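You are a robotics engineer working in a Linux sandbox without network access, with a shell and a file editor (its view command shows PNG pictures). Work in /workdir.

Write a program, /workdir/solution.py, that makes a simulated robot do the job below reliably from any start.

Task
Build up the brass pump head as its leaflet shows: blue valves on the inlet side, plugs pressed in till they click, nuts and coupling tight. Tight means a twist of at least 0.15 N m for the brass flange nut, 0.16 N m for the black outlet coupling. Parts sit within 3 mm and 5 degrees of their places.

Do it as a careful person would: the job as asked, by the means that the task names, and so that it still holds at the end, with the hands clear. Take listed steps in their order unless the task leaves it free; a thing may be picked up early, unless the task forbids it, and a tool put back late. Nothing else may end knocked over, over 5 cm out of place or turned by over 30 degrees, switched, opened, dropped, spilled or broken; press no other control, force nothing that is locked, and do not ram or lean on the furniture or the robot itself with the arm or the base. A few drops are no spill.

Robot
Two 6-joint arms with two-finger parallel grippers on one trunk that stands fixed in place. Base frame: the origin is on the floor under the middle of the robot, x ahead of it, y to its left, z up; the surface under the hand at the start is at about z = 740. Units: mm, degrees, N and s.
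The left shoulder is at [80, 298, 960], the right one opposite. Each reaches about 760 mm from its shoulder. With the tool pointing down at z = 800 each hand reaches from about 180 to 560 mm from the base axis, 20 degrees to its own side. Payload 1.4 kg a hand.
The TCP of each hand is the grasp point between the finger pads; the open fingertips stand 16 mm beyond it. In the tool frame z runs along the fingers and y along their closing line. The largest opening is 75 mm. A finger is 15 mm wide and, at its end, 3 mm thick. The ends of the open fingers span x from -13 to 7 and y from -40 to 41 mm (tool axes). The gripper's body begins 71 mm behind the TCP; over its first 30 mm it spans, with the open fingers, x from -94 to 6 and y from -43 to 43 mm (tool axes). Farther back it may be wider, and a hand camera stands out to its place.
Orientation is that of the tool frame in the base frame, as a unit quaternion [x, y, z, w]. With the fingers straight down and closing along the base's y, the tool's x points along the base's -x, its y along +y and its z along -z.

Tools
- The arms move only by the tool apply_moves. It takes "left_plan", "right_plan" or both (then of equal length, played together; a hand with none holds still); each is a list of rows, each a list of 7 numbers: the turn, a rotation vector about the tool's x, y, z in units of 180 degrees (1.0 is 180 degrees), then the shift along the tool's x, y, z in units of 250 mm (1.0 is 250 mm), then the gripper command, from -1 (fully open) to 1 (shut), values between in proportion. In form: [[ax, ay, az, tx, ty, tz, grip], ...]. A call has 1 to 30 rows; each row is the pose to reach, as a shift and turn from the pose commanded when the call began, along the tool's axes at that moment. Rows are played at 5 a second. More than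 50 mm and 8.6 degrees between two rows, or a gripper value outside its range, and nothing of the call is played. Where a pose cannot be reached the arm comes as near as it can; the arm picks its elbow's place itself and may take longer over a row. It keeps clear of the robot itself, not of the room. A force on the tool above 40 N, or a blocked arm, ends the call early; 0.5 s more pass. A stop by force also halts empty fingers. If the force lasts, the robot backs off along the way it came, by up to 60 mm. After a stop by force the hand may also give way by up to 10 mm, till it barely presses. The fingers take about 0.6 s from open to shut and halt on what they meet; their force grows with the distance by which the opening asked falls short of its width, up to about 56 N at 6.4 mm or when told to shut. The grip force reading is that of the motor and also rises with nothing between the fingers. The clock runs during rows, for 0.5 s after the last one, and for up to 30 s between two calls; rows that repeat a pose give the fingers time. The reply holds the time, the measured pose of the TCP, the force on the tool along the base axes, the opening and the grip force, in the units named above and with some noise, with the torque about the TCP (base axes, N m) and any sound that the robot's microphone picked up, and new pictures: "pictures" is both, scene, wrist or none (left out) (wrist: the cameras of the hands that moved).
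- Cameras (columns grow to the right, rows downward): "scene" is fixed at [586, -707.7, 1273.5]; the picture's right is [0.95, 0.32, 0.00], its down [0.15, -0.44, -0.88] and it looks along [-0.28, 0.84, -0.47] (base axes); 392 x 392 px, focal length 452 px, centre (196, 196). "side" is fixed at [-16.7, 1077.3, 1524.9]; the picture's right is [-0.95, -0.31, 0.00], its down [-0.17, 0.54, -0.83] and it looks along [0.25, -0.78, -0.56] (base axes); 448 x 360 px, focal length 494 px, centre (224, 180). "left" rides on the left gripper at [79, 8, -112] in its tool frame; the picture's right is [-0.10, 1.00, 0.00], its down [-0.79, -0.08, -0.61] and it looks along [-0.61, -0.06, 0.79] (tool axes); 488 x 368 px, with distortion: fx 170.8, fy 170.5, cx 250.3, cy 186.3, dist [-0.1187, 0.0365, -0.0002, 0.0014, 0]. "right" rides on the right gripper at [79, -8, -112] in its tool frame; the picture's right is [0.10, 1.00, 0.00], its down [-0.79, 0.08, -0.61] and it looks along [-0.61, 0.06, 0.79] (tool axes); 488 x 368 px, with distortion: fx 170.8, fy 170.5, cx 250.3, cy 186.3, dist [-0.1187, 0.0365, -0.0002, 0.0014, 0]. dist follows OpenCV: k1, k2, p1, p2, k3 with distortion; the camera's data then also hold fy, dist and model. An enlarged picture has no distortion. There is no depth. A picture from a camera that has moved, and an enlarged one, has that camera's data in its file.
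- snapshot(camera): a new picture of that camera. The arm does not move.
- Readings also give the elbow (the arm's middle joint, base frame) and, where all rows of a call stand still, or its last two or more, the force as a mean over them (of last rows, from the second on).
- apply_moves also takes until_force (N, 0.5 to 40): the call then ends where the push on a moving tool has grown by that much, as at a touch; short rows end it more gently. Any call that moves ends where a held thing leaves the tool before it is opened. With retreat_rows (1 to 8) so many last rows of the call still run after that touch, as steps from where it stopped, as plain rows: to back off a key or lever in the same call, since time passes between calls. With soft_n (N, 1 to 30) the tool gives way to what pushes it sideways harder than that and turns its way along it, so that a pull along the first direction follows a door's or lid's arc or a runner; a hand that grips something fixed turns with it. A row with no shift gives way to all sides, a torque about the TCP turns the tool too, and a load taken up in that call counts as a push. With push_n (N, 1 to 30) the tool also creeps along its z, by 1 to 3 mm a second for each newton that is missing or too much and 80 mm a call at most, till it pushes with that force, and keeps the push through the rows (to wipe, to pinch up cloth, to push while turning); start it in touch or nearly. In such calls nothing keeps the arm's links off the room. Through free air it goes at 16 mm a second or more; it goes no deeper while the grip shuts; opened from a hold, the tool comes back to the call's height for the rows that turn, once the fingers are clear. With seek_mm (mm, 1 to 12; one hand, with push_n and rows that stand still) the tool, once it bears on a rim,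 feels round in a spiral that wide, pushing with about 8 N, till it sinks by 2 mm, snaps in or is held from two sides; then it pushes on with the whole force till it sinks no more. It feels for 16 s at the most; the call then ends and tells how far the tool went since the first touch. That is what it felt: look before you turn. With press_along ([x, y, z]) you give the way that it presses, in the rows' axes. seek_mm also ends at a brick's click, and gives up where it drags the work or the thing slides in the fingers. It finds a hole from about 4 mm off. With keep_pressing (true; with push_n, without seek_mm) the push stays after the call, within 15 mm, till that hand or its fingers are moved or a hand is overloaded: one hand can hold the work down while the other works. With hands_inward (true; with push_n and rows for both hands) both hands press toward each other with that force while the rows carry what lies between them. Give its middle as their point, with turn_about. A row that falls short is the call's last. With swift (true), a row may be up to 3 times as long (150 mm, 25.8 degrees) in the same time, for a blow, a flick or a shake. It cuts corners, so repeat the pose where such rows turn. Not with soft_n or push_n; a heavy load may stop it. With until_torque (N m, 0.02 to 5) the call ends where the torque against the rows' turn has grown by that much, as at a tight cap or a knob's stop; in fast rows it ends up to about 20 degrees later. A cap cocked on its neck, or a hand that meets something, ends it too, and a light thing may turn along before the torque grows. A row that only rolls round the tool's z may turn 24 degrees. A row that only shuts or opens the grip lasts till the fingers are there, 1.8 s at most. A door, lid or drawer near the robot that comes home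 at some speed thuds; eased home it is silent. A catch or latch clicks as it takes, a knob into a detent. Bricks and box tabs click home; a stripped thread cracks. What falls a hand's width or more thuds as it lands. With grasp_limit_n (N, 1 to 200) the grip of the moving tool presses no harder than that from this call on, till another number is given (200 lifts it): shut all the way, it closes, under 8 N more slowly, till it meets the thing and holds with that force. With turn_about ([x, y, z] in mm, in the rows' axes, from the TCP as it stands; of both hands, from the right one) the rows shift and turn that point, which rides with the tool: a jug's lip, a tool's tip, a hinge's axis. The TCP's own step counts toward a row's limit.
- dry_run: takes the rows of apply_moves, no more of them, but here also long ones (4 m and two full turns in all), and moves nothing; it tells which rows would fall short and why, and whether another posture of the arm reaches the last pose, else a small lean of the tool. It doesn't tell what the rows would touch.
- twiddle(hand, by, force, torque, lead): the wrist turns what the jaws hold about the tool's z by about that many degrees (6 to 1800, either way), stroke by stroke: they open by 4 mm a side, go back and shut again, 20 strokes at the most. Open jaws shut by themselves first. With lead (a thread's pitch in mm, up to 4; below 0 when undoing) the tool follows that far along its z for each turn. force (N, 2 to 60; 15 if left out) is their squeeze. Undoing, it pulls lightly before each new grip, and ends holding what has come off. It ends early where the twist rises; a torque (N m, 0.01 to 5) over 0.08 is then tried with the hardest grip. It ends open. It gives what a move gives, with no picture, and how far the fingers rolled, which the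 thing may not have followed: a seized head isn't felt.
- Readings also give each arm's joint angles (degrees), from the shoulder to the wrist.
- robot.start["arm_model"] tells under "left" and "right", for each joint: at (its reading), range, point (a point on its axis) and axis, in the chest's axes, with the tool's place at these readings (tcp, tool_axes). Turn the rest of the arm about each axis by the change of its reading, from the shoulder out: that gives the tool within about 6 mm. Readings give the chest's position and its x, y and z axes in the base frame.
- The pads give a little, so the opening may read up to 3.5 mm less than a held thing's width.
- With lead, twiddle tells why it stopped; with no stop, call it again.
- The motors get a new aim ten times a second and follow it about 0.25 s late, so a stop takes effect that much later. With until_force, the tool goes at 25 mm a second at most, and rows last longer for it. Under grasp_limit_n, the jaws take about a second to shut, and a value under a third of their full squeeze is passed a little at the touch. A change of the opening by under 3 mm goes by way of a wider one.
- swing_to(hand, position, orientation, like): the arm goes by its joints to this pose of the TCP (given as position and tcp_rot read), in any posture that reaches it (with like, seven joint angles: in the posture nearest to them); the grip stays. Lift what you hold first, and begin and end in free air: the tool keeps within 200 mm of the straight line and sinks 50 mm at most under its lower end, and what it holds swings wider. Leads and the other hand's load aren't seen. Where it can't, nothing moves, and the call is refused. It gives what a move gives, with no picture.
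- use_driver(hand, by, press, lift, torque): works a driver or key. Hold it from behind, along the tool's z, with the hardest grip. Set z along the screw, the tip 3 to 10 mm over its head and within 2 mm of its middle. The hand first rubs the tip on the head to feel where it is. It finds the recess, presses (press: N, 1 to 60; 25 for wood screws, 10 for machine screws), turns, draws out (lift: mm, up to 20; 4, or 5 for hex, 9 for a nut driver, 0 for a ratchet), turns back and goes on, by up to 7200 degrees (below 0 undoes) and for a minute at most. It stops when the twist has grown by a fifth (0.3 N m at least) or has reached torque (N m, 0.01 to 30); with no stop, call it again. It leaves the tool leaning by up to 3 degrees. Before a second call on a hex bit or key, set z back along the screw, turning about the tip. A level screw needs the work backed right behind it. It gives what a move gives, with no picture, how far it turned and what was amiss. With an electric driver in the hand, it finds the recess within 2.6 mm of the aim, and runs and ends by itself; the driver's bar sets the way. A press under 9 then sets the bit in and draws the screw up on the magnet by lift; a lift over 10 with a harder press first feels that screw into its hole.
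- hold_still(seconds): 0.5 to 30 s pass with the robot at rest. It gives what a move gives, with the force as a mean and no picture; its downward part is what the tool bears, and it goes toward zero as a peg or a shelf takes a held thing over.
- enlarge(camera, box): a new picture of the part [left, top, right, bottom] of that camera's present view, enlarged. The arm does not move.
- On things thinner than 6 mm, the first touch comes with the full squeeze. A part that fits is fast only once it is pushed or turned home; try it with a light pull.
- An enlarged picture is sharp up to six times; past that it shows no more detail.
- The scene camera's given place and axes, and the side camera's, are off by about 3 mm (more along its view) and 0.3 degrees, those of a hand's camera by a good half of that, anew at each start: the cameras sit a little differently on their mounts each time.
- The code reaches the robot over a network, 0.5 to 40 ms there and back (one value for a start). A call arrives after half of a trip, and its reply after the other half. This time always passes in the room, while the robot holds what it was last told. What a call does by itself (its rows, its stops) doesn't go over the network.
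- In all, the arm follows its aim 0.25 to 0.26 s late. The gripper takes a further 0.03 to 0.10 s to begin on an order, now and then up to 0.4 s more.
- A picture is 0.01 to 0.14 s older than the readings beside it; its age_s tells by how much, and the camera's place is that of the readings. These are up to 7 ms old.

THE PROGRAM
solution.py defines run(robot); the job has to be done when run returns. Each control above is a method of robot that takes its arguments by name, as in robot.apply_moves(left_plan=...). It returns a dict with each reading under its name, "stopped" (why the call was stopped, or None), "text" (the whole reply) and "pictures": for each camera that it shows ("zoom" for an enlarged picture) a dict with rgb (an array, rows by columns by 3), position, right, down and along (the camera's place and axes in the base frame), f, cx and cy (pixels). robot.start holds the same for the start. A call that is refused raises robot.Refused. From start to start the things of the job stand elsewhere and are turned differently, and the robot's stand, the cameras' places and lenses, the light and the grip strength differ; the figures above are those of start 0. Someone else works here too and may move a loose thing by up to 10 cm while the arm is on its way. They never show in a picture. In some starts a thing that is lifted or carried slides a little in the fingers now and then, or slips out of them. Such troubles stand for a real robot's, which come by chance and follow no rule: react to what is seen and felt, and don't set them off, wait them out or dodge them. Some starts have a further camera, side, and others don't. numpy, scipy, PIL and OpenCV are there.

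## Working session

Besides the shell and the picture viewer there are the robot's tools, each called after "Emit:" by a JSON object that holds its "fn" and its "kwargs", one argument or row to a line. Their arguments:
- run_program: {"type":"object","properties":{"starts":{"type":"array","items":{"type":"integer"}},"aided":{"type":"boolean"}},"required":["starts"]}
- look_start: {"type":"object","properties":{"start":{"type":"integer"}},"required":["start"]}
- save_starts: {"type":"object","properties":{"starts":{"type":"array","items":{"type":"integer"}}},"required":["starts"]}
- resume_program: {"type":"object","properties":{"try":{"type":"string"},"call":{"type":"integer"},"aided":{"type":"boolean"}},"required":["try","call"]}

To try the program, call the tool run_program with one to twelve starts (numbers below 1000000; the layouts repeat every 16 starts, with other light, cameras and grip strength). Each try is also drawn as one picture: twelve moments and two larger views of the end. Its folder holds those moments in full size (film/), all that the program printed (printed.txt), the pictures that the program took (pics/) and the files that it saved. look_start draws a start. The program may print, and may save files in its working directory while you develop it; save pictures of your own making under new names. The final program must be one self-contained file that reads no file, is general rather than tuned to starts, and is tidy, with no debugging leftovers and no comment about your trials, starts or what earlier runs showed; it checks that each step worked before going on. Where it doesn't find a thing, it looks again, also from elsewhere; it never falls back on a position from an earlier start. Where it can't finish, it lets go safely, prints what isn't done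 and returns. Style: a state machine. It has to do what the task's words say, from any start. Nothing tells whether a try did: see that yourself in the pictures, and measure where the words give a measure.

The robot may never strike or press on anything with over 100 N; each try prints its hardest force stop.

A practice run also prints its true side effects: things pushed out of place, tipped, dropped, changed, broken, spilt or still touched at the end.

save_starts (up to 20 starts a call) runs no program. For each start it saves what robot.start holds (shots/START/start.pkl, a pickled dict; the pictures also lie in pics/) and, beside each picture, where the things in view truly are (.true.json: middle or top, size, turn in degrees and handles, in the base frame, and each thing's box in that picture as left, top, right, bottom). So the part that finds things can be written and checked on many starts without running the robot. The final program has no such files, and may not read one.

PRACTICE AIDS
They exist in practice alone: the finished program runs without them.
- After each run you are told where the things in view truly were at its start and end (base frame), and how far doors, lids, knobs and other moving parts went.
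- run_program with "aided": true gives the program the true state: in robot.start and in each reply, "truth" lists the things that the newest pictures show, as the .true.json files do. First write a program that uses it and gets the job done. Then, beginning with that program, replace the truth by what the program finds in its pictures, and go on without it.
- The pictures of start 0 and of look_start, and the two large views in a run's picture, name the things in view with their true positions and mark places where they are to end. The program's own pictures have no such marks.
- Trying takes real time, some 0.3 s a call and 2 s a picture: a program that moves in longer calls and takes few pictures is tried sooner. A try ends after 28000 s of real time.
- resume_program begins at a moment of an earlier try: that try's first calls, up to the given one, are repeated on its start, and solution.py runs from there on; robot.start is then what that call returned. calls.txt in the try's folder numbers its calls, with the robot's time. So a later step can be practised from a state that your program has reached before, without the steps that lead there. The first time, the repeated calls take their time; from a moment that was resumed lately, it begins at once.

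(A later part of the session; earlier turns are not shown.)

Emit:
{"fn": "run_program", "kwargs": {
  "starts": [95,99,103,109,110,112,120,115,125,126,127,136]
}}

```text
start 95: the program ran to its end; ended at 1951 s after 1175 calls; force stops 0; side effects: none; picture: runs/025_start95/film.png
truly, at the start (base frame, mm): blue check valve middle [454.0, 222.0, 755.0], turned 20.0 degrees; blue check valve middle [496.0, 140.0, 755.0], turned -171.0 degrees; blue check valve middle [275.0, 159.0, 755.0], turned 153.0 degrees; black valve cover middle [192.0, -155.0, 754.0], turned -78.0 degrees; red check valve middle [281.0, 221.0, 755.0], turned -55.0 degrees; red check valve middle [513.0, -39.0, 755.0], turned -163.0 degrees; red check valve middle [214.0, 7.0, 755.0], turned -90.0 degrees; black valve cover middle [282.0, -142.0, 756.0], turned -81.0 degrees; large jetter middle [284.0, -402.0, 753.0], turned -13.0 degrees; valve plug middle [292.0, 87.0, 750.0], turned -118.0 degrees; valve plug middle [590.0, 112.0, 750.0], turned -152.0 degrees; valve plug middle [348.0, 55.0, 750.0], turned 162.0 degrees; brass flange nut middle [462.0, -369.0, 747.0], turned -4.0 degrees; brass flange nut middle [205.0, -422.0, 747.0], turned -39.0 degrees; valve plug middle [522.0, -90.0, 750.0], turned -51.0 degrees; valve plug middle [279.0, 19.0, 750.0], turned 151.0 degrees
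truly, at the end (base frame, mm): blue check valve middle [378.0, -74.0, 789.0], turned -22.0 degrees; blue check valve middle [378.0, -161.0, 789.0], turned 142.0 degrees; blue check valve middle [378.0, -117.0, 789.0], turned 110.0 degrees; black valve cover middle [431.0, -118.0, 812.0], turned -90.0 degrees; red check valve middle [432.0, -75.0, 789.0], turned -103.0 degrees; red check valve middle [432.0, -161.0, 789.0], turned 167.0 degrees; red check valve middle [432.0, -118.0, 789.0], turned -72.0 degrees; black valve cover middle [377.0, -117.0, 812.0], turned -90.0 degrees; large jetter middle [405.0, -245.0, 811.0], turned 31.0 degrees; valve plug middle [432.0, -117.0, 798.0], turned -149.0 degrees; valve plug middle [432.0, -74.0, 798.0], turned 142.0 degrees; valve plug middle [378.0, -74.0, 798.0], turned 179.0 degrees; brass flange nut middle [378.0, -41.0, 823.0], turned -84.0 degrees; brass flange nut middle [432.0, -193.0, 823.0], turned 116.0 degrees; valve plug middle [378.0, -160.0, 798.0], turned -20.0 degrees; valve plug middle [378.0, -117.0, 798.0], turned 136.0 degrees
APPROACH: the red valve doesn't lie as it did
GRASP: the fingers didn't close on the cover
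No loose cover was seen.
The pump head is built up.
calls 1175 sim 1951 real 3240 cpu 181

start 99: the program ran to its end; ended at 2164 s after 1457 calls; force stops 1, the hardest at 40 N; side effects: none; picture: runs/025_start99/film.png
truly, at the start (base frame, mm): blue check valve middle [578.0, 272.0, 755.0], turned 92.0 degrees; blue check valve middle [170.0, -64.0, 755.0], turned -27.0 degrees; blue check valve middle [443.0, 154.0, 755.0], turned 91.0 degrees; black valve cover middle [220.0, -82.0, 756.0], turned -90.0 degrees; red check valve middle [499.0, 141.0, 755.0], turned -9.0 degrees; red check valve middle [312.0, 95.0, 755.0], turned 87.0 degrees; red check valve middle [420.0, 300.0, 755.0], turned -90.0 degrees; black valve cover middle [286.0, -72.0, 756.0], turned -91.0 degrees; large jetter middle [538.0, -157.0, 753.0], turned 12.0 degrees; valve plug middle [331.0, 148.0, 750.0], turned 34.0 degrees; valve plug middle [596.0, 198.0, 750.0], turned -15.0 degrees; valve plug middle [519.0, -62.0, 750.0], turned -167.0 degrees; brass flange nut middle [299.0, -207.0, 747.0], turned -117.0 degrees; brass flange nut middle [478.0, -387.0, 747.0], turned 43.0 degrees; valve plug middle [511.0, 65.0, 750.0], turned -150.0 degrees; valve plug middle [232.0, 248.0, 750.0], turned -111.0 degrees
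truly, at the end (base frame, mm): blue check valve middle [378.0, -24.0, 789.0], turned 32.0 degrees; blue check valve middle [378.0, -111.0, 789.0], turned 87.0 degrees; blue check valve middle [378.0, -67.0, 789.0], turned 61.0 degrees; black valve cover middle [431.0, -68.0, 812.0], turned -90.0 degrees; red check valve middle [432.0, -67.0, 789.0], turned -39.0 degrees; red check valve middle [432.0, -110.0, 789.0], turned 59.0 degrees; red check valve middle [432.0, -24.0, 789.0], turned -150.0 degrees; black valve cover middle [377.0, -67.0, 812.0], turned -90.0 degrees; large jetter middle [405.0, -195.0, 811.0], turned 13.0 degrees; valve plug middle [432.0, -110.0, 798.0], turned 5.0 degrees; valve plug middle [432.0, -67.0, 798.0], turned -45.0 degrees; valve plug middle [378.0, -110.0, 798.0], turned -137.0 degrees; brass flange nut middle [378.0, -143.0, 823.0], turned -122.0 degrees; brass flange nut middle [432.0, -143.0, 823.0], turned -174.0 degrees; valve plug middle [378.0, -67.0, 798.0], turned -179.0 degrees; valve plug middle [432.0, -24.0, 798.0], turned -81.0 degrees
GRASP: the right arm was stopped: stopped in row 1 (right hand): the force on the tool passed its limit at 40 N (the readings are from after the stop); the commanded pose is now the measured one
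The pump head is built up.
calls 1457 sim 2164 real 3552 cpu 156

start 103: the program ran to its end; ended at 2063 s after 1265 calls; force stops 0; side effects: none; picture: runs/025_start103/film.png
truly, at the start (base frame, mm): blue check valve middle [465.0, 192.0, 755.0], turned -1.0 degrees; blue check valve middle [436.0, 54.0, 755.0], turned 158.0 degrees; blue check valve middle [506.0, 110.0, 755.0], turned -76.0 degrees; black valve cover middle [380.0, -72.0, 756.0], turned -90.0 degrees; red check valve middle [340.0, 156.0, 755.0], turned 157.0 degrees; red check valve middle [642.0, 131.0, 755.0], turned 77.0 degrees; red check valve middle [321.0, -150.0, 755.0], turned 13.0 degrees; black valve cover middle [430.0, -82.0, 756.0], turned -90.0 degrees; large jetter middle [360.0, -325.0, 753.0], turned -178.0 degrees; valve plug middle [431.0, 103.0, 750.0], turned -130.0 degrees; valve plug middle [691.0, 15.0, 750.0], turned 86.0 degrees; valve plug middle [364.0, 68.0, 750.0], turned 61.0 degrees; brass flange nut middle [584.0, -280.0, 747.0], turned 48.0 degrees; brass flange nut middle [679.0, -183.0, 747.0], turned 23.0 degrees; valve plug middle [688.0, 234.0, 750.0], turned 63.0 degrees; valve plug middle [396.0, 176.0, 750.0], turned 43.0 degrees
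truly, at the end (base frame, mm): blue check valve middle [528.0, -25.0, 789.0], turned -32.0 degrees; blue check valve middle [528.0, -110.0, 789.0], turned 132.0 degrees; blue check valve middle [528.0, -67.0, 789.0], turned -90.0 degrees; black valve cover middle [581.0, -67.0, 812.0], turned -90.0 degrees; red check valve middle [582.0, -25.0, 789.0], turned 109.0 degrees; red check valve middle [582.0, -111.0, 789.0], turned 50.0 degrees; red check valve middle [582.0, -67.0, 789.0], turned -2.0 degrees; black valve cover middle [527.0, -67.0, 812.0], turned 90.0 degrees; large jetter middle [555.0, -195.0, 811.0], turned -168.0 degrees; valve plug middle [528.0, -67.0, 798.0], turned -153.0 degrees; valve plug middle [528.0, -110.0, 798.0], turned 62.0 degrees; valve plug middle [528.0, -24.0, 798.0], turned 61.0 degrees; brass flange nut middle [528.0, -143.0, 823.0], turned 16.0 degrees; brass flange nut middle [528.0, 9.0, 823.0], turned -35.0 degrees; valve plug middle [582.0, -24.0, 798.0], turned -3.0 degrees; valve plug middle [582.0, -67.0, 798.0], turned 13.0 degrees
SCREW: the fingers didn't close on the nut
The pump head is built up.
calls 1265 sim 2063 real 3223 cpu 149

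start 109: the program ran to its end; ended at 2190 s after 1314 calls; force stops 0; side effects: none; picture: runs/025_start109/film.png
truly, at the start (base frame, mm): blue check valve middle [435.0, 230.0, 755.0], turned 12.0 degrees; blue check valve middle [518.0, 3.0, 755.0], turned 116.0 degrees; blue check valve middle [228.0, 119.0, 755.0], turned 119.0 degrees; black valve cover middle [202.0, -111.0, 756.0], turned -97.0 degrees; red check valve middle [389.0, 46.0, 755.0], turned -43.0 degrees; red check valve middle [280.0, 40.0, 755.0], turned 178.0 degrees; red check valve middle [175.0, 162.0, 755.0], turned 42.0 degrees; black valve cover middle [285.0, -141.0, 756.0], turned -95.0 degrees; large jetter middle [373.0, -365.0, 753.0], turned 82.0 degrees; valve plug middle [300.0, 132.0, 750.0], turned 84.0 degrees; valve plug middle [489.0, -120.0, 750.0], turned 29.0 degrees; valve plug middle [339.0, 80.0, 750.0], turned 71.0 degrees; brass flange nut middle [531.0, -206.0, 747.0], turned -22.0 degrees; brass flange nut middle [455.0, -352.0, 747.0], turned 78.0 degrees; valve plug middle [492.0, 55.0, 750.0], turned -77.0 degrees; valve plug middle [431.0, 122.0, 750.0], turned 145.0 degrees
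truly, at the end (base frame, mm): blue check valve middle [378.0, -75.0, 789.0], turned -36.0 degrees; blue check valve middle [378.0, -161.0, 789.0], turned 74.0 degrees; blue check valve middle [378.0, -118.0, 789.0], turned 142.0 degrees; black valve cover middle [431.0, -117.0, 812.0], turned 90.0 degrees; red check valve middle [432.0, -161.0, 789.0], turned -149.0 degrees; red check valve middle [432.0, -118.0, 789.0], turned 145.0 degrees; red check valve middle [432.0, -74.0, 789.0], turned -108.0 degrees; black valve cover middle [377.0, -117.0, 812.0], turned -90.0 degrees; large jetter middle [405.0, -246.0, 811.0], turned 52.0 degrees; valve plug middle [432.0, -75.0, 798.0], turned 101.0 degrees; valve plug middle [378.0, -160.0, 798.0], turned 89.0 degrees; valve plug middle [378.0, -74.0, 798.0], turned 84.0 degrees; brass flange nut middle [378.0, -193.0, 823.0], turned 74.0 degrees; brass flange nut middle [432.0, -41.0, 823.0], turned -145.0 degrees; valve plug middle [432.0, -160.0, 798.0], turned -107.0 degrees; valve plug middle [432.0, -117.0, 798.0], turned 132.0 degrees
APPROACH: the blue valve doesn't lie as it did
GRASP: the fingers didn't close on the nut
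No loose nut was seen.
No loose nut was seen.
The pump head is built up.
calls 1314 sim 2190 real 3484 cpu 218

start 110: the program ran to its end; ended at 2178 s after 1385 calls; force stops 0; side effects: none; picture: runs/025_start110/film.png
truly, at the start (base frame, mm): blue check valve middle [280.0, 353.0, 755.0], turned -80.0 degrees; blue check valve middle [377.0, 219.0, 755.0], turned 89.0 degrees; blue check valve middle [406.0, 372.0, 755.0], turned -47.0 degrees; black valve cover middle [189.0, 28.0, 751.0], turned -90.0 degrees; red check valve middle [204.0, 236.0, 755.0], turned -70.0 degrees; red check valve middle [470.0, 290.0, 755.0], turned 66.0 degrees; red check valve middle [575.0, 171.0, 755.0], turned -96.0 degrees; black valve cover middle [279.0, 14.0, 756.0], turned -78.0 degrees; large jetter middle [331.0, -265.0, 753.0], turned 16.0 degrees; valve plug middle [196.0, 296.0, 750.0], turned 178.0 degrees; valve plug middle [544.0, 309.0, 750.0], turned 95.0 degrees; valve plug middle [255.0, 191.0, 750.0], turned 71.0 degrees; brass flange nut middle [323.0, 217.0, 747.0], turned 59.0 degrees; brass flange nut middle [481.0, -217.0, 747.0], turned -85.0 degrees; valve plug middle [457.0, 360.0, 750.0], turned 44.0 degrees; valve plug middle [273.0, 282.0, 750.0], turned 17.0 degrees
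truly, at the end (base frame, mm): blue check valve middle [378.0, 32.0, 789.0], turned -169.0 degrees; blue check valve middle [378.0, -11.0, 789.0], turned 72.0 degrees; blue check valve middle [377.0, 76.0, 789.0], turned -47.0 degrees; black valve cover middle [431.0, 32.0, 812.0], turned 90.0 degrees; red check valve middle [432.0, 75.0, 789.0], turned 140.0 degrees; red check valve middle [432.0, 32.0, 789.0], turned 50.0 degrees; red check valve middle [432.0, -11.0, 789.0], turned -126.0 degrees; black valve cover middle [377.0, 32.0, 812.0], turned -90.0 degrees; large jetter middle [405.0, -96.0, 811.0], turned 31.0 degrees; valve plug middle [432.0, 76.0, 798.0], turned -139.0 degrees; valve plug middle [432.0, -10.0, 798.0], turned 33.0 degrees; valve plug middle [378.0, 33.0, 798.0], turned 72.0 degrees; brass flange nut middle [378.0, 109.0, 823.0], turned -93.0 degrees; brass flange nut middle [432.0, 109.0, 823.0], turned -141.0 degrees; valve plug middle [432.0, 32.0, 798.0], turned -16.0 degrees; valve plug middle [378.0, 76.0, 798.0], turned -73.0 degrees
GRASP: the fingers didn't close on the red valve
No loose red valve was seen.
The pump head is built up.
calls 1385 sim 2178 real 3596 cpu 173

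start 112: the program ran to its end; ended at 1929 s after 1116 calls; force stops 0; side effects: none; picture: runs/025_start112/film.png
truly, at the start (base frame, mm): blue check valve middle [298.0, 375.0, 755.0], turned 116.0 degrees; blue check valve middle [550.0, 158.0, 755.0], turned -54.0 degrees; blue check valve middle [528.0, 96.0, 755.0], turned 72.0 degrees; black valve cover middle [218.0, 23.0, 756.0], turned -99.0 degrees; red check valve middle [210.0, 282.0, 755.0], turned -57.0 degrees; red check valve middle [414.0, 281.0, 755.0], turned -163.0 degrees; red check valve middle [544.0, 247.0, 755.0], turned 145.0 degrees; black valve cover middle [280.0, 18.0, 756.0], turned -90.0 degrees; large jetter middle [313.0, -72.0, 748.0], turned 98.0 degrees; valve plug middle [222.0, 351.0, 750.0], turned 9.0 degrees; valve plug middle [431.0, 202.0, 750.0], turned -95.0 degrees; valve plug middle [355.0, 235.0, 750.0], turned -10.0 degrees; brass flange nut middle [311.0, -207.0, 747.0], turned 9.0 degrees; brass flange nut middle [285.0, -131.0, 747.0], turned 53.0 degrees; valve plug middle [241.0, 225.0, 750.0], turned -159.0 degrees; valve plug middle [374.0, 166.0, 750.0], turned -115.0 degrees
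truly, at the end (base frame, mm): blue check valve middle [378.0, 76.0, 789.0], turned 57.0 degrees; blue check valve middle [378.0, 32.0, 789.0], turned -71.0 degrees; blue check valve middle [378.0, -11.0, 789.0], turned 43.0 degrees; black valve cover middle [431.0, 33.0, 812.0], turned -90.0 degrees; red check valve middle [432.0, 75.0, 789.0], turned -155.0 degrees; red check valve middle [432.0, 33.0, 789.0], turned 166.0 degrees; red check valve middle [432.0, -10.0, 789.0], turned 95.0 degrees; black valve cover middle [377.0, 32.0, 812.0], turned -90.0 degrees; large jetter middle [405.0, -95.0, 811.0], turned -61.0 degrees; valve plug middle [432.0, 75.0, 798.0], turned -81.0 degrees; valve plug middle [378.0, 33.0, 798.0], turned -128.0 degrees; valve plug middle [378.0, 76.0, 798.0], turned -56.0 degrees; brass flange nut middle [432.0, 108.0, 823.0], turned -36.0 degrees; brass flange nut middle [378.0, -43.0, 823.0], turned 144.0 degrees; valve plug middle [432.0, -11.0, 798.0], turned -130.0 degrees; valve plug middle [378.0, -10.0, 798.0], turned -113.0 degrees
SET_DOWN: the left arm was stopped: stopped in row 1 (left hand): the held thing left the tool; the commanded pose is now the measured one
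The pump head is built up.
calls 1116 sim 1929 real 2935 cpu 166

start 120: the program ran to its end; ended at 1893 s after 1249 calls; force stops 0; side effects: none; picture: runs/025_start120/film.png
truly, at the start (base frame, mm): blue check valve middle [315.0, -8.0, 755.0], turned 14.0 degrees; blue check valve middle [316.0, 265.0, 755.0], turned -114.0 degrees; blue check valve middle [356.0, -47.0, 755.0], turned 11.0 degrees; black valve cover middle [426.0, -44.0, 756.0], turned -45.0 degrees; red check valve middle [545.0, 351.0, 755.0], turned -156.0 degrees; red check valve middle [486.0, 368.0, 755.0], turned 133.0 degrees; red check valve middle [520.0, 298.0, 755.0], turned -172.0 degrees; black valve cover middle [470.0, 1.0, 756.0], turned -45.0 degrees; large jetter middle [612.0, -115.0, 753.0], turned 167.0 degrees; valve plug middle [386.0, 227.0, 750.0], turned 11.0 degrees; valve plug middle [351.0, 354.0, 750.0], turned -72.0 degrees; valve plug middle [412.0, 343.0, 750.0], turned -145.0 degrees; brass flange nut middle [660.0, -215.0, 747.0], turned 41.0 degrees; brass flange nut middle [503.0, -154.0, 747.0], turned 20.0 degrees; valve plug middle [377.0, 88.0, 750.0], turned -105.0 degrees; valve plug middle [266.0, 167.0, 750.0], turned -139.0 degrees
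truly, at the end (base frame, mm): blue check valve middle [527.0, 78.0, 789.0], turned 46.0 degrees; blue check valve middle [497.0, 109.0, 789.0], turned -111.0 degrees; blue check valve middle [558.0, 48.0, 789.0], turned 42.0 degrees; black valve cover middle [566.0, 117.0, 812.0], turned -45.0 degrees; red check valve middle [565.0, 116.0, 789.0], turned 172.0 degrees; red check valve middle [535.0, 147.0, 789.0], turned 85.0 degrees; red check valve middle [596.0, 86.0, 789.0], turned 159.0 degrees; black valve cover middle [526.0, 78.0, 812.0], turned -45.0 degrees; large jetter middle [612.0, -115.0, 753.0], turned 167.0 degrees; valve plug middle [497.0, 109.0, 798.0], turned -5.0 degrees; valve plug middle [535.0, 147.0, 798.0], turned -103.0 degrees; valve plug middle [596.0, 86.0, 798.0], turned -176.0 degrees; brass flange nut middle [619.0, 63.0, 823.0], turned 82.0 degrees; brass flange nut middle [581.0, 24.0, 823.0], turned 27.0 degrees; valve plug middle [558.0, 48.0, 798.0], turned -103.0 degrees; valve plug middle [565.0, 116.0, 798.0], turned -61.0 degrees
SCREW: the fingers didn't close on the nut
SCREW: the left arm was stopped: stopped in row 1 (left hand): the held thing left the tool; the commanded pose is now the measured one
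SCREW: the fingers didn't close on the nut
SCREW: the fingers didn't close on the nut
SCREW: the fingers didn't close on the nut
SCREW: the fingers didn't close on the nut
SET_DOWN: the right arm was stopped: stopped in row 1 (right hand): the held thing left the tool; the commanded pose is now the measured one
APPROACH: the nut doesn't lie as it did
GRASP: the fingers didn't close on the nut
SCREW: the left arm was stopped: stopped in row 1 (left hand): the held thing left the tool; the commanded pose is now the measured one
No nut can be taken.
No nut can be taken.
No nut can be taken.
No nut can be taken.
Not done: 2 x nut
Not done: 1 x jetter
Not done: 1 x coupling
calls 1249 sim 1893 real 2943 cpu 243

start 115: the program ran to its end; ended at 1951 s after 1255 calls; force stops 0; side effects: none; picture: runs/025_start115/film.png
truly, at the start (base frame, mm): blue check valve middle [578.0, 271.0, 755.0], turned 92.0 degrees; blue check valve middle [170.0, -64.0, 755.0], turned -27.0 degrees; blue check valve middle [443.0, 154.0, 755.0], turned 91.0 degrees; black valve cover middle [220.0, -82.0, 756.0], turned -90.0 degrees; red check valve middle [499.0, 141.0, 755.0], turned -9.0 degrees; red check valve middle [312.0, 95.0, 755.0], turned 87.0 degrees; red check valve middle [420.0, 299.0, 755.0], turned -90.0 degrees; black valve cover middle [286.0, -72.0, 756.0], turned -91.0 degrees; large jetter middle [538.0, -157.0, 753.0], turned 12.0 degrees; valve plug middle [331.0, 147.0, 750.0], turned 34.0 degrees; valve plug middle [597.0, 197.0, 750.0], turned -15.0 degrees; valve plug middle [519.0, -62.0, 750.0], turned -167.0 degrees; brass flange nut middle [299.0, -207.0, 747.0], turned -117.0 degrees; brass flange nut middle [477.0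, -387.0, 747.0], turned 43.0 degrees; valve plug middle [511.0, 65.0, 750.0], turned -150.0 degrees; valve plug middle [232.0, 248.0, 750.0], turned -111.0 degrees
truly, at the end (base frame, mm): blue check valve middle [378.0, -24.0, 789.0], turned 31.0 degrees; blue check valve middle [378.0, -111.0, 789.0], turned 78.0 degrees; blue check valve middle [377.0, -68.0, 789.0], turned 57.0 degrees; black valve cover middle [431.0, -68.0, 812.0], turned -90.0 degrees; red check valve middle [432.0, -67.0, 789.0], turned -39.0 degrees; red check valve middle [432.0, -111.0, 789.0], turned 87.0 degrees; red check valve middle [432.0, -25.0, 789.0], turned -150.0 degrees; black valve cover middle [377.0, -67.0, 812.0], turned -90.0 degrees; large jetter middle [405.0, -196.0, 811.0], turned -2.0 degrees; valve plug middle [432.0, -110.0, 798.0], turned 4.0 degrees; valve plug middle [432.0, -67.0, 798.0], turned -46.0 degrees; valve plug middle [378.0, -110.0, 798.0], turned 178.0 degrees; brass flange nut middle [378.0, -143.0, 823.0], turned -110.0 degrees; brass flange nut middle [432.0, -143.0, 823.0], turned -171.0 degrees; valve plug middle [378.0, -67.0, 798.0], turned 179.0 degrees; valve plug middle [432.0, -24.0, 798.0], turned 115.0 degrees
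The pump head is built up.
calls 1255 sim 1951 real 3184 cpu 143

start 125: the program ran to its end; ended at 2079 s after 1256 calls; force stops 0; side effects: none; picture: runs/025_start125/film.png
truly, at the start (base frame, mm): blue check valve middle [435.0, 230.0, 755.0], turned 12.0 degrees; blue check valve middle [518.0, 3.0, 755.0], turned 116.0 degrees; blue check valve middle [228.0, 119.0, 755.0], turned 119.0 degrees; black valve cover middle [202.0, -111.0, 756.0], turned -97.0 degrees; red check valve middle [389.0, 46.0, 755.0], turned -43.0 degrees; red check valve middle [280.0, 40.0, 755.0], turned 178.0 degrees; red check valve middle [175.0, 162.0, 755.0], turned 42.0 degrees; black valve cover middle [285.0, -141.0, 756.0], turned -95.0 degrees; large jetter middle [373.0, -365.0, 753.0], turned 82.0 degrees; valve plug middle [300.0, 132.0, 750.0], turned 84.0 degrees; valve plug middle [489.0, -120.0, 750.0], turned 29.0 degrees; valve plug middle [339.0, 80.0, 750.0], turned 71.0 degrees; brass flange nut middle [531.0, -206.0, 747.0], turned -22.0 degrees; brass flange nut middle [455.0, -352.0, 747.0], turned 78.0 degrees; valve plug middle [492.0, 55.0, 750.0], turned -77.0 degrees; valve plug middle [431.0, 122.0, 750.0], turned 145.0 degrees
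truly, at the end (base frame, mm): blue check valve middle [378.0, -75.0, 789.0], turned -37.0 degrees; blue check valve middle [378.0, -161.0, 789.0], turned 85.0 degrees; blue check valve middle [378.0, -118.0, 789.0], turned 78.0 degrees; black valve cover middle [431.0, -118.0, 812.0], turned -90.0 degrees; red check valve middle [432.0, -160.0, 789.0], turned -159.0 degrees; red check valve middle [432.0, -117.0, 789.0], turned 153.0 degrees; red check valve middle [432.0, -75.0, 789.0], turned -105.0 degrees; black valve cover middle [377.0, -117.0, 812.0], turned -90.0 degrees; large jetter middle [404.0, -246.0, 811.0], turned 53.0 degrees; valve plug middle [432.0, -75.0, 798.0], turned 100.0 degrees; valve plug middle [378.0, -161.0, 798.0], turned 89.0 degrees; valve plug middle [378.0, -75.0, 798.0], turned 85.0 degrees; brass flange nut middle [378.0, -194.0, 823.0], turned -106.0 degrees; brass flange nut middle [432.0, -194.0, 823.0], turned 15.0 degrees; valve plug middle [432.0, -161.0, 798.0], turned -107.0 degrees; valve plug middle [432.0, -118.0, 798.0], turned 132.0 degrees
GRASP: the fingers didn't close on the cover
The pump head is built up.
calls 1256 sim 2079 real 3254 cpu 167

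start 126: the program ran to its end; ended at 2200 s after 1486 calls; force stops 0; side effects: none; picture: runs/025_start126/film.png
truly, at the start (base frame, mm): blue check valve middle [280.0, 353.0, 755.0], turned -80.0 degrees; blue check valve middle [377.0, 219.0, 755.0], turned 89.0 degrees; blue check valve middle [406.0, 372.0, 755.0], turned -47.0 degrees; black valve cover middle [189.0, 28.0, 751.0], turned -90.0 degrees; red check valve middle [204.0, 236.0, 755.0], turned -70.0 degrees; red check valve middle [470.0, 290.0, 755.0], turned 66.0 degrees; red check valve middle [575.0, 171.0, 755.0], turned -96.0 degrees; black valve cover middle [279.0, 14.0, 756.0], turned -78.0 degrees; large jetter middle [331.0, -265.0, 753.0], turned 16.0 degrees; valve plug middle [196.0, 296.0, 750.0], turned 178.0 degrees; valve plug middle [544.0, 309.0, 750.0], turned 95.0 degrees; valve plug middle [255.0, 191.0, 750.0], turned 71.0 degrees; brass flange nut middle [323.0, 217.0, 747.0], turned 59.0 degrees; brass flange nut middle [481.0, -217.0, 747.0], turned -85.0 degrees; valve plug middle [457.0, 360.0, 750.0], turned 44.0 degrees; valve plug middle [273.0, 282.0, 750.0], turned 17.0 degrees
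truly, at the end (base frame, mm): blue check valve middle [378.0, 33.0, 789.0], turned -80.0 degrees; blue check valve middle [378.0, -11.0, 789.0], turned 15.0 degrees; blue check valve middle [378.0, 75.0, 789.0], turned -50.0 degrees; black valve cover middle [431.0, 33.0, 812.0], turned -90.0 degrees; red check valve middle [432.0, 76.0, 789.0], turned 170.0 degrees; red check valve middle [432.0, 33.0, 789.0], turned 48.0 degrees; red check valve middle [432.0, -10.0, 789.0], turned -140.0 degrees; black valve cover middle [377.0, 32.0, 812.0], turned -90.0 degrees; large jetter middle [405.0, -96.0, 811.0], turned 1.0 degrees; valve plug middle [432.0, 75.0, 798.0], turned -60.0 degrees; valve plug middle [432.0, -11.0, 798.0], turned 34.0 degrees; valve plug middle [378.0, 33.0, 798.0], turned 72.0 degrees; brass flange nut middle [378.0, 109.0, 823.0], turned -92.0 degrees; brass flange nut middle [432.0, 109.0, 823.0], turned -85.0 degrees; valve plug middle [432.0, 33.0, 798.0], turned -16.0 degrees; valve plug middle [378.0, 76.0, 798.0], turned -59.0 degrees
The pump head is built up.
calls 1486 sim 2200 real 3505 cpu 147

start 127: the program ran to its end; ended at 2148 s after 1299 calls; force stops 0; side effects: none; picture: runs/025_start127/film.png
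truly, at the start (base frame, mm): blue check valve middle [454.0, 222.0, 755.0], turned 20.0 degrees; blue check valve middle [496.0, 140.0, 755.0], turned -171.0 degrees; blue check valve middle [275.0, 159.0, 755.0], turned 153.0 degrees; black valve cover middle [192.0, -155.0, 754.0], turned -78.0 degrees; red check valve middle [281.0, 221.0, 755.0], turned -55.0 degrees; red check valve middle [513.0, -39.0, 755.0], turned -163.0 degrees; red check valve middle [214.0, 7.0, 755.0], turned -90.0 degrees; black valve cover middle [282.0, -142.0, 756.0], turned -81.0 degrees; large jetter middle [284.0, -402.0, 753.0], turned -13.0 degrees; valve plug middle [292.0, 87.0, 750.0], turned -118.0 degrees; valve plug middle [590.0, 112.0, 750.0], turned -152.0 degrees; valve plug middle [348.0, 55.0, 750.0], turned 162.0 degrees; brass flange nut middle [462.0, -369.0, 747.0], turned -4.0 degrees; brass flange nut middle [205.0, -422.0, 747.0], turned -39.0 degrees; valve plug middle [522.0, -90.0, 750.0], turned -51.0 degrees; valve plug middle [279.0, 19.0, 750.0], turned 151.0 degrees
truly, at the end (base frame, mm): blue check valve middle [378.0, -75.0, 789.0], turned -24.0 degrees; blue check valve middle [378.0, -161.0, 789.0], turned 142.0 degrees; blue check valve middle [378.0, -118.0, 789.0], turned 109.0 degrees; black valve cover middle [431.0, -118.0, 812.0], turned -90.0 degrees; red check valve middle [432.0, -74.0, 789.0], turned -101.0 degrees; red check valve middle [432.0, -160.0, 789.0], turned -173.0 degrees; red check valve middle [432.0, -118.0, 789.0], turned -133.0 degrees; black valve cover middle [377.0, -117.0, 812.0], turned -90.0 degrees; large jetter middle [405.0, -246.0, 811.0], turned 17.0 degrees; valve plug middle [432.0, -117.0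, 798.0], turned -150.0 degrees; valve plug middle [432.0, -74.0, 798.0], turned 161.0 degrees; valve plug middle [378.0, -74.0, 798.0], turned -179.0 degrees; brass flange nut middle [378.0, -41.0, 823.0], turned -22.0 degrees; brass flange nut middle [432.0, -193.0, 823.0], turned 57.0 degrees; valve plug middle [378.0, -160.0, 798.0], turned -20.0 degrees; valve plug middle [378.0, -117.0, 798.0], turned 121.0 degrees
The pump head is built up.
calls 1299 sim 2148 real 3371 cpu 167

start 136: the program ran to its end; ended at 2321 s after 1474 calls; force stops 0; side effects: none; picture: runs/025_start136/film.png
truly, at the start (base frame, mm): blue check valve middle [315.0, -8.0, 755.0], turned 14.0 degrees; blue check valve middle [316.0, 265.0, 755.0], turned -114.0 degrees; blue check valve middle [356.0, -47.0, 755.0], turned 11.0 degrees; black valve cover middle [426.0, -44.0, 756.0], turned -45.0 degrees; red check valve middle [545.0, 351.0, 755.0], turned -156.0 degrees; red check valve middle [486.0, 368.0, 755.0], turned 133.0 degrees; red check valve middle [520.0, 298.0, 755.0], turned -172.0 degrees; black valve cover middle [470.0, 1.0, 756.0], turned -45.0 degrees; large jetter middle [612.0, -115.0, 753.0], turned 167.0 degrees; valve plug middle [386.0, 227.0, 750.0], turned 11.0 degrees; valve plug middle [351.0, 354.0, 750.0], turned -72.0 degrees; valve plug middle [412.0, 343.0, 750.0], turned -145.0 degrees; brass flange nut middle [660.0, -215.0, 747.0], turned 41.0 degrees; brass flange nut middle [503.0, -154.0, 747.0], turned 20.0 degrees; valve plug middle [377.0, 88.0, 750.0], turned -105.0 degrees; valve plug middle [266.0, 167.0, 750.0], turned -139.0 degrees
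truly, at the end (base frame, mm): blue check valve middle [527.0, 78.0, 789.0], turned 28.0 degrees; blue check valve middle [497.0, 109.0, 789.0], turned 166.0 degrees; blue check valve middle [558.0, 48.0, 789.0], turned 42.0 degrees; black valve cover middle [564.0, 116.0, 812.0], turned -45.0 degrees; red check valve middle [565.0, 117.0, 789.0], turned 170.0 degrees; red check valve middle [535.0, 147.0, 789.0], turned 95.0 degrees; red check valve middle [596.0, 86.0, 789.0], turned 160.0 degrees; black valve cover middle [527.0, 78.0, 812.0], turned -45.0 degrees; large jetter middle [636.0, 6.0, 811.0], turned 92.0 degrees; valve plug middle [497.0, 109.0, 798.0], turned -3.0 degrees; valve plug middle [535.0, 147.0, 798.0], turned -102.0 degrees; valve plug middle [596.0, 86.0, 798.0], turned -175.0 degrees; brass flange nut middle [619.0, 63.0, 823.0], turned 150.0 degrees; brass flange nut middle [581.0, 24.0, 823.0], turned 30.0 degrees; valve plug middle [558.0, 48.0, 798.0], turned -103.0 degrees; valve plug middle [565.0, 116.0, 798.0], turned -79.0 degrees
APPROACH: the blue valve doesn't lie as it did
The pump head is built up.
calls 1474 sim 2321 real 3441 cpu 193
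```

```bash
cd /workdir && cp -r src /tmp/src_v7 && grep -n "SCREW: \|SET_DOWN: \|APPROACH: \|GRASP: \|No nut" runs/025_start120/notes.txt; wc runs/025_start120/notes.txt; ls runs/025_start120 runs/025_start120/pics | head -30
```

```text
  808  7002 39680 runs/025_start120/notes.txt
runs/025_start120:
calls.txt
film
film.png
log.pkl
notes.txt
pics
printed.txt
snaps.pkl
solution.py

runs/025_start120/pics:
000_left.json
000_left.png
000_right.json
000_right.png
000_scene.json
000_scene.png
000_side.json
000_side.png
001_scene.json
001_scene.png
002_zoom.json
002_zoom.png
003_zoom.json
003_zoom.png
011_zoom.json
011_zoom.png
012_zoom.json
012_zoom.png
```

View /workdir/runs/025_start120/film.png

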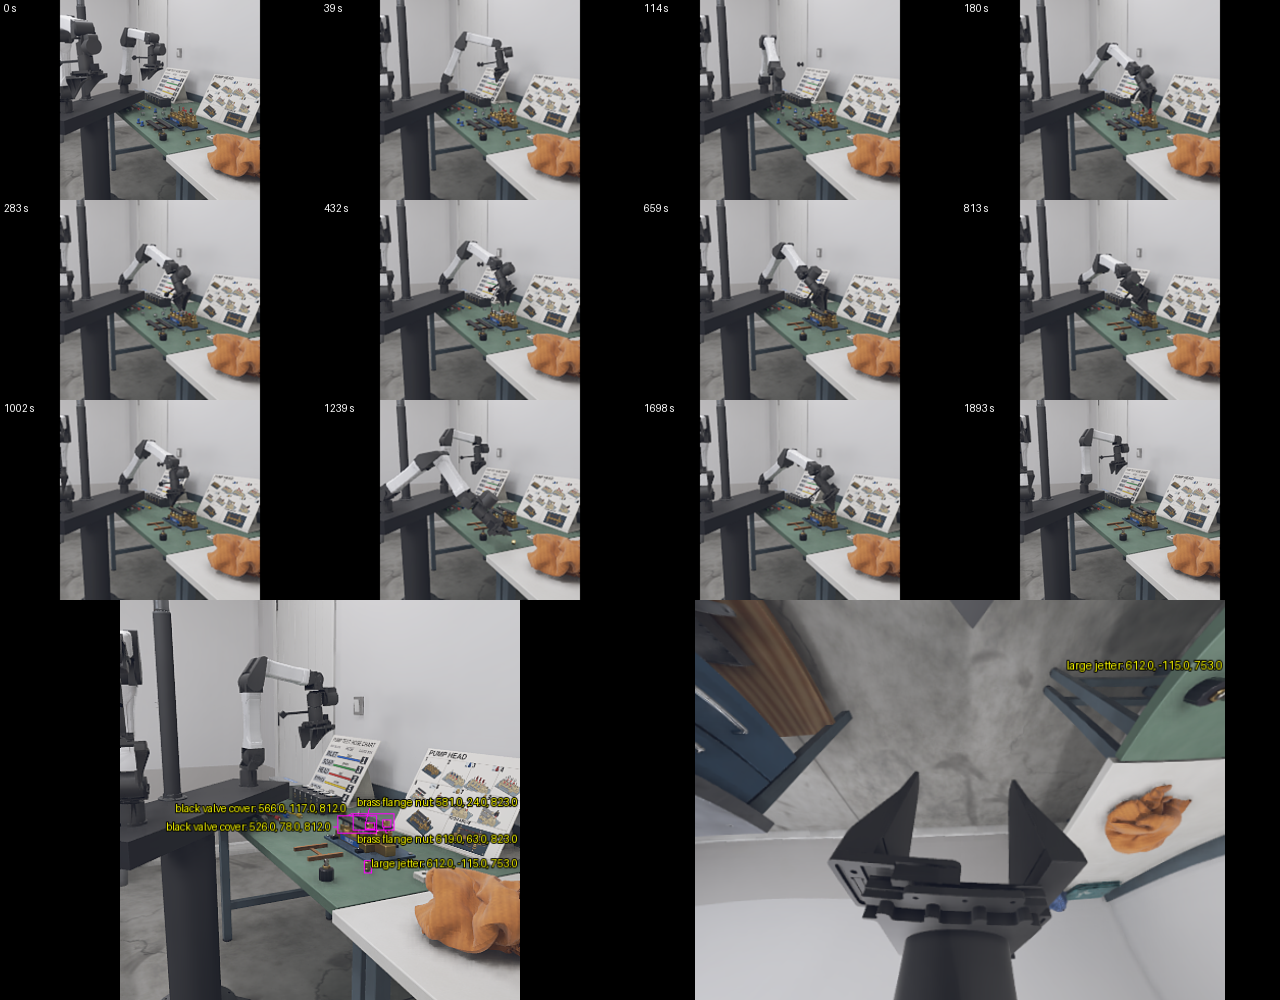

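```bash
cd /workdir && grep -n "RECOVER" runs/025_start120/notes.txt; sed -n 395,620p runs/025_start120/notes.txt | cut -c1-150
```

```text
348:[413 583s] RECOVER
365:[452 648s] RECOVER
373:[468 670s] RECOVER
389:[503 730s] RECOVER
402:[535 780s] RECOVER
413:[559 816s] RECOVER
562:[783 1205s] RECOVER
575:[795 1220s] RECOVER
638:[870 1342s] RECOVER
734:[1010 1563s] RECOVER
[513 744s]   stroke 15 False 1316.32 [0.9 -2.2 -5.1] 18.30 [0.06 0.07 0.08]
[517 750s]   seated 0.77 172 [-0.01 -0.08 2.99]
[519 754s]   start [2.8 1.6 -0.1] 18.00
[521 758s]   stroke 16 False 1435.93 [1.4 -5.2 -0.7] 18.00 [0.03 0.11 0.1]
[527 767s]   start [1.9 0.8 -0.1] 18.00
[529 772s]   stroke 17 False 1555.97 [1.5 -4.3 0.] 18.00 [0.05 0.1 0.11]
[535 780s] MISHAP the fingers didn't close on the nut
[535 780s] RECOVER
[539 784s]   seated 0.80 138 [0. -0. 2.14]
[539 784s] ENGAGE
[539 784s]   strokes left [50. 32.02 -87.98] 6.32
[541 786s]   seated 0.79 169 [-0.02 -0.06 2.21]
[543 790s]   start [-0.1 -0.7 -5.3] 18.30
[545 794s]   stroke 19 False 1675.90 [0.8 -1.9 -5.4] 18.30 [0.06 0.2 0.09]
[550 802s]   start [3. 1.7 -2.] 18.30
[552 807s]   stroke 20 False 1795.41 [1.1 -5.1 -2.9] 18.30 [0.05 0.13 0.08]
[556 813s]   seated 0.79 157 [-0.01 -0.13 1.34]
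[559 816s] MISHAP the fingers didn't close on the nut
[559 816s] RECOVER
[562 818s]   seated 0.79 150 [0.02 -0.03 1.34]
[562 818s] ENGAGE
[562 818s]   strokes left [50. 32.02 -87.98] 6.31
[564 820s]   seated 0.78 165 [-0. -0.09 1.34]
[566 824s]   start [0.2 -0. -5.5] 18.30
[568 829s]   stroke 22 False 1915.61 [1.4 -1.6 -5.5] 18.30 [0.05 0.15 0.05]
[574 837s]   start [2.1 1. 1.9] 18.00
[575 840s]   stroke 23 False 1986.05 [2.8 -2.8 1.2] 18.00 [-0.1 -0.08 0.09]
[578 844s] CHOOSE nut (-27.0, 76.0)
[578 844s]   plan None
[578 844s]   plan right 6.83 [16. 74. 50. 12. 18. 15.] lean 50
[578 844s] APPROACH
[585 855s]   identify nut 0.82 [702. -156.7 747.2] tilt 0 heading -8
[585 855s]   plan right 7.41 [17. 77. 43. 16. 19. 16.] lean 50
[585 855s] GRASP
[587 861s]   down [-2.29 0.04 -1.88]
[588 862s]   width 20.80
[590 864s]   held 0.46 [-0.7 -0.7 0.3 -0.3 4.5 0.2]
[590 864s]     slid 0.52 [-1.8 -0.6 0.3 0.4 6.2 0.6] 0.52
[590 864s] CARRY
[592 868s]   held 0.72 [-0.1 -0.3 0.2 0.4 -0.2 -0.4]
[592 868s]   sight 0.65 477 [-1.41 -0.14 -0.29]
[594 870s]   held 0.71 [-0.2 0. 0.1 0.4 0. -0.3]
[594 870s]   trim [0.98 -4.38 -0.] [0.47 1.63 -1.22 -0.87 0.64 0.6]
[595 872s]   trim [-1.84 0.82 -0.] [0.08 0.74 -0.13 -1.44 0.63 0.22]
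[596 874s]   trim [-0.04 1.07 -0.] [0.13 0.63 -0.11 -1.18 1.13 0.22]
[597 876s]   trim [0.35 -0.18 -0.] [0.08 0.63 -0.13 -1.14 0.75 0.22]
[598 877s]   peck 0 [1.77 2.52 -1.49] [0.15 -1.01] -0.00 -1.49
[601 880s]   held 0.74 [-0.4 -0.1 -0.1 0.5 0.2 -0.5]
[601 880s]   trim [0.56 -3.77 -0.] [0.46 1.47 0.67 -0.85 0.71 -0.8]
[602 882s]   trim [-2.45 -0.34 -0.] [0.12 0.68 0.32 -1.38 0.83 -0.46]
[603 884s]   trim [-0.12 0.2 -0.] [0.12 0.68 0.16 -1.05 0.9 -0.32]
[604 886s]   peck 1 [2.06 2.01 -2.16] [0.2 -1.19] -0.00 -2.16
[607 889s]   held 0.74 [-0.4 -0. -0. 0.2 0.2 -0.6]
[607 889s]   trim [-0.36 -3.84 -0.] [0.49 1.36 0.83 -0.89 0.58 -0.76]
[608 891s]   trim [-2.77 1.07 -0.] [0.1 0.77 0.22 -0.93 0.94 -0.42]
[609 893s]   trim [-0.22 -0.65 -0.] [0.06 0.67 0.19 -1.09 0.67 -0.31]
[610 895s]   peck 2 [4.23 -0.22 -0.3] [-0.24 -0.57] -0.00 -0.30
[613 898s]   held 0.74 [-0.3 -0. 0. 0.2 0.1 -0.4]
[613 898s]   trim [1.56 -5.9 -0.] [0.56 1.47 0.85 -0.99 0.81 0.15]
[614 900s]   trim [-1.77 0.23 -0.] [0.13 0.79 0.19 -0.9 0.91 -0.]
[615 902s]   trim [-0.28 -0.38 -0.] [0.1 0.68 0.16 -1.01 0.76 -0.]
[616 903s]   peck 3 [1.29 2.55 -5.93] [0.2 -0.79] -0.00 -5.93
[619 906s]   seated 0.77 148 [0.08 -0.29 7.33]
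[619 906s] ENGAGE
[619 906s]   strokes left [10. 57.75 -122.25] 4.17
[624 918s]   seated 0.74 177 [-0.18 -0.53 6.96]
[626 922s]   start [-1.1 -1.2 0.9] 18.30
[628 928s]   stroke 1 False 163.45 [2.5 0.2 1.] 18.30 [-0.05 0.12 0.08]
[632 937s]   start [-0.6 -0.9 0.9] 18.00
[634 943s]   stroke 2 False 343.41 [1.4 -1.8 0.7] 18.00 [-0.05 0.1 0.07]
[638 952s]   start [0. 0.2 0.3] 18.30
[640 959s]   stroke 3 False 523.07 [1.4 -2.2 0.3] 18.00 [-0.08 0.11 0.1]
[644 968s]   start [-0.4 -0.7 0.8] 18.00
[646 974s]   stroke 4 False 703.37 [1.8 -1.8 0.6] 18.00 [-0.1 0. 0.05]
[651 983s]   start [-0.6 -0.8 0.3] 18.30
[653 990s]   stroke 5 False 884.35 [2.3 -0.8 0.3] 18.00 [-0.03 0.06 0.05]
[656 997s]   seated 0.76 176 [0.11 -0.25 3.68]
[658 999s]   start [-0.4 -0.3 0.7] 18.00
[660 1005s]   stroke 6 False 1063.25 [1.5 -1.9 0.7] 18.00 [-0.1 0.07 0.07]
[664 1014s]   start [-0.4 -0.3 -0.9] 18.00
[666 1020s]   stroke 7 False 1243.26 [1.2 -2.9 -0.6] 18.00 [-0.12 0.03 0.07]
[670 1030s]   start [-0.4 0.1 -2.] 18.00
[672 1036s]   stroke 8 False 1423.16 [1.4 -2.1 -2.] 18.00 [-0.07 0.1 0.07]
[677 1046s]   start [-0.9 -1.2 -1.6] 18.30
[679 1052s]   stroke 9 False 1602.79 [2.2 -1.4 -1.4] 18.30 [-0.11 0.04 0.08]
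[683 1061s]   start [-0.2 0. -1.4] 18.00
[685 1068s]   stroke 10 False 1783.76 [1.1 -3.2 -1.4] 18.00 [-0.17 0. 0.06]
[688 1074s]   seated 0.76 183 [0.06 -0.21 0.69]
[689 1076s]   start [0. 0.9 -2.1] 18.30
[691 1082s]   stroke 11 False 1963.23 [1.4 -2.1 -2.3] 18.00 [-0.17 0.02 0.07]
[696 1092s]   start [-0.9 -1.4 -2.6] 18.30
[698 1098s]   stroke 12 False 2143.89 [2.3 -0.5 -2.6] 18.30 [-0.14 0.07 0.07]
[702 1107s]   start [-0.7 -0.4 -2.4] 18.30
[703 1108s]   stroke 13 False 2159.00 [-0.8 -0.7 -2.1] 18.30 [0.19 0.09 0.07]
[703 1108s] TIGHTEN
[705 1110s]   TW 164.63 3.00 18.00 0.09 20.28
[706 1111s]   TW 162.63 3.50 18.00 0.07 20.31
[707 1112s]   TW 160.47 4.00 18.00 0.10 20.30
[708 1113s]   TW 157.73 4.50 18.00 0.10 20.35
[709 1114s]   TW 154.52 5.00 18.00 0.10 20.34
[710 1115s]   TW 150.96 5.00 18.00 0.08 20.32
[711 1116s]   TW 147.25 5.00 18.00 0.09 20.34
[712 1117s]   TW 143.66 5.00 18.00 0.12 20.33
[713 1118s]   TW 140.16 5.00 18.00 0.09 20.32
[714 1119s]   TW 136.69 5.00 18.00 0.11 20.33
[715 1120s]   TW 133.22 5.00 18.00 0.18 20.31
[716 1121s]   TW 130.03 5.00 18.00 0.12 20.29
[717 1122s]   TW 126.87 5.00 18.00 0.22 20.18
[718 1123s]   TW 123.56 5.00 18.00 0.24 20.27
[719 1124s]   TW 120.77 5.00 18.00 0.26 20.19
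[720 1125s]   TW 118.16 5.00 18.00 0.29 20.24
[721 1126s]   TW 115.61 5.00 18.00 0.27 20.23
[722 1126s]   TW 113.39 5.00 18.00 0.36 20.34
[723 1128s]   TW 111.07 5.00 18.00 0.35 20.30
[724 1128s]   TW 109.15 5.00 18.00 0.42 20.32
[725 1129s]   TW 107.42 5.00 18.00 0.39 20.27
[726 1130s]   TW 105.72 5.00 18.00 0.44 20.28
[727 1131s]   TW 104.13 5.00 18.00 0.48 20.28
[728 1132s]   TW 102.79 5.00 18.00 0.47 20.28
[729 1133s]   TW 101.45 5.00 18.00 0.52 20.28
[730 1134s]   TW 100.14 5.00 18.00 0.48 20.27
[731 1135s]   TW 99.02 5.00 18.00 0.55 20.27
[732 1136s]   tight True 2225.61 0.00
[735 1138s]   sight 0.69 480 [0.95 0.33 -0.66]
[735 1138s]   seated 0.78 167 [0.2 0.15 0.9]
[735 1138s] CHOOSE nut (-27.0, -76.0)
[735 1138s] ENGAGE
[735 1138s]   strokes left [40. 2.02 -57.98] 7.09
[738 1142s]   seated 0.73 161 [0.02 -0.01 0.43]
[740 1146s]   start [0.1 -0.5 0.6] 18.30
[741 1147s]   stroke 24 False 2005.42 [1. -0.4 0.4] 18.00 [0. 0. 0.18]
[745 1153s]   start [0.7 -0.6 0.5] 18.00
[746 1156s]   stroke 25 True 2065.07 [1. -1.8 0.1] 18.00 [0.02 0. 0.31]
[746 1156s] TIGHTEN
[749 1159s]   TW 0.92 3.00 17.70 0.27 22.76
[750 1160s]   TW 0.08 3.50 17.70 0.27 22.82
[751 1160s]   tight False 2067.40 0.32
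[754 1164s]   seated 0.75 170 [0.12 0.06 0.31]
[755 1166s]   start [1.5 -0.2 1.5] 18.00
[756 1168s]   stroke 26 False 2124.21 [2. -2.3 1.2] 18.00 [-0.03 0.05 0.17]
[761 1175s]   start [1.6 -0.2 2.3] 18.00
[762 1177s]   stroke 27 False 2158.03 [2.4 -1.7 1.8] 18.00 [-0.02 -0.06 0.25]
[762 1177s] TIGHTEN
[765 1180s]   TW 27.21 3.00 17.70 0.28 24.31
[766 1180s]   TW 26.31 3.50 17.70 0.30 24.37
[767 1181s]   TW 24.91 4.00 17.70 0.53 24.45
[768 1182s]   tight True 2161.46 0.00
[771 1185s]   seated 0.72 153 [0.13 -0.03 -0.18]
[771 1185s] CHOOSE nut (27.0, -76.0)
[771 1185s]   plan None
[771 1185s]   plan None
[771 1185s]   plan None
[771 1185s]   plan right 6.82 [11. 70. 52. 26. 17. 20.] lean 40
[771 1185s] APPROACH
[776 1195s]   identify nut 0.81 [667. -215.4 747.] tilt 0 heading -19
[776 1195s]   plan None
[776 1195s]   plan right 6.68 [13. 66. 66. 7. 25. 21.] lean 50
[776 1195s] GRASP
[778 1200s]   down [1.05 -1.26 0.69]
[779 1202s]   width 18.00
[781 1203s]   held 0.14 [-0. 0.1 0.2 0.1 -0.2 -0.]
[781 1203s]     slid 0.19 [3.9 0.4 11.2 -0.2 2.6 0.] 0.06
[781 1203s] CARRY
[781 1203s] SET_DOWN
[781 1203s]   spot [363.45 80.34 760.98] 3.07 lean 49.96 tilt 0.16
[782 1204s]    >> apply_moves stopped in row 1 (right hand): the held thing left the tool; the commanded pose is now the measured one
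[783 1205s] MISHAP the right arm was stopped: stopped in row 1 (right hand): the held thing left the tool; the commanded pose is now the measured one
[783 1205s] RECOVER
[784 1207s] SEARCH
[789 1209s]   identify nut 0.83 [684.8 -214.4 751.5] tilt 89 heading 0
[790 1209s]   identify coupling 0.55 [752.7 -132.3 756.4] tilt 95 heading -36
[790 1209s] CHOOSE nut (27.0, -76.0)
[790 1209s]   plan None
[790 1209s]   plan None
[790 1209s]   plan None
[790 1209s] APPROACH
[795 1220s]   identify nut 0.75 [727.9 -27.5 746.9] tilt 0 heading -1
[795 1220s]   plan None
[795 1220s]   plan None
[795 1220s] MISHAP the nut doesn't lie as it did
[795 1220s] RECOVER
[796 1225s] SEARCH
[800 1229s]   identify coupling 0.49 [748.5 -129.3 758.6] tilt 84 heading -52
[800 1229s] CHOOSE nut (27.0, -76.0)
[800 1229s]   plan None
[800 1229s]   plan None
[800 1229s]   plan None
[800 1229s] APPROACH
[806 1238s]   identify nut 0.72 [684.3 -211.6 750.5] tilt 91 heading 5
[806 1238s]   plan None
[806 1238s] DRAG
[808 1247s]   trim [-1.38 -3.58 -0.] [0.43 1.74 -0.68 0.75 0.65 0.6]
[809 1249s]   trim [0.2 0.85 -0.] [0.13 0.78 -0.44 1.2 0.64 0.32]
[810 1251s]   hooked [-0.01 0.61 -1.42]
[812 1254s]   dragged [-46.85 -1.17 -5.1] [-59.41 -8.41 0.] [-0.47 0.65 2.09 4.79 0.21 -1.22] [7. 1.5 0.2]
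[814 1255s] SEARCH
[819 1259s]   identify coupling 0.55 [752.5 -132.4 755.9] tilt 94 heading -37
[820 1259s]   identify nut 0.81 [634.9 -213.7 751.5] tilt 96 heading -3
[820 1259s] CHOOSE nut (27.0, -76.0)
[820 1259s]   plan None
[820 1259s]   plan None
[820 1259s]   plan right 47.02 [11. 62. 69. 14. 10. 10.] lean 40
[820 1259s] APPROACH
[824 1266s]   identify nut 0.81 [637. -212.5 750.9] tilt 96 heading 0
[824 1266s]   plan right 46.78 [10. 62. 69. 14. 8. 7.] lean 40
[824 1266s] GRASP
[826 1271s]   down [-0.15 -1.55 -0.7]
[827 1272s]   width 21.40
[829 1274s]   held 0.74 [0.5 -0.9 0.4 -0.5 0.6 0.1]
[829 1274s] SET_DOWN
[829 1274s]   spot [248.88 100.98 758.02] 43.88 lean 47.22 tilt 90.00
[832 1284s]   set [1.71 0.05 2.15]
[835 1287s] SEARCH
[837 1291s]   sight 0.72 1029 [-1.24 1.53 -0.01]
[841 1291s]   identify cover 0.54 [220.7 4.3 749.] tilt 16 heading 45
[842 1291s]   identify nut 0.76 [244.4 102.9 751.] tilt 99 heading 151
[842 1291s] CHOOSE nut (27.0, -76.0)
[842 1291s]   plan None
[842 1291s]   plan None
[842 1291s]   plan left 42.13 [-45. 27. 125. 28. -0. -18.] lean 0
[842 1291s] APPROACH
[849 1306s]   identify nut 0.69 [243.9 104.8 751.8] tilt 100 heading 151
[849 1306s]   plan left 41.54 [-45. 27. 125. 27. -0. -18.] lean 0
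[849 1306s] GRASP
[850 1312s]   down [2.14 -0.47 1.71]
[851 1313s]   width 21.10
```

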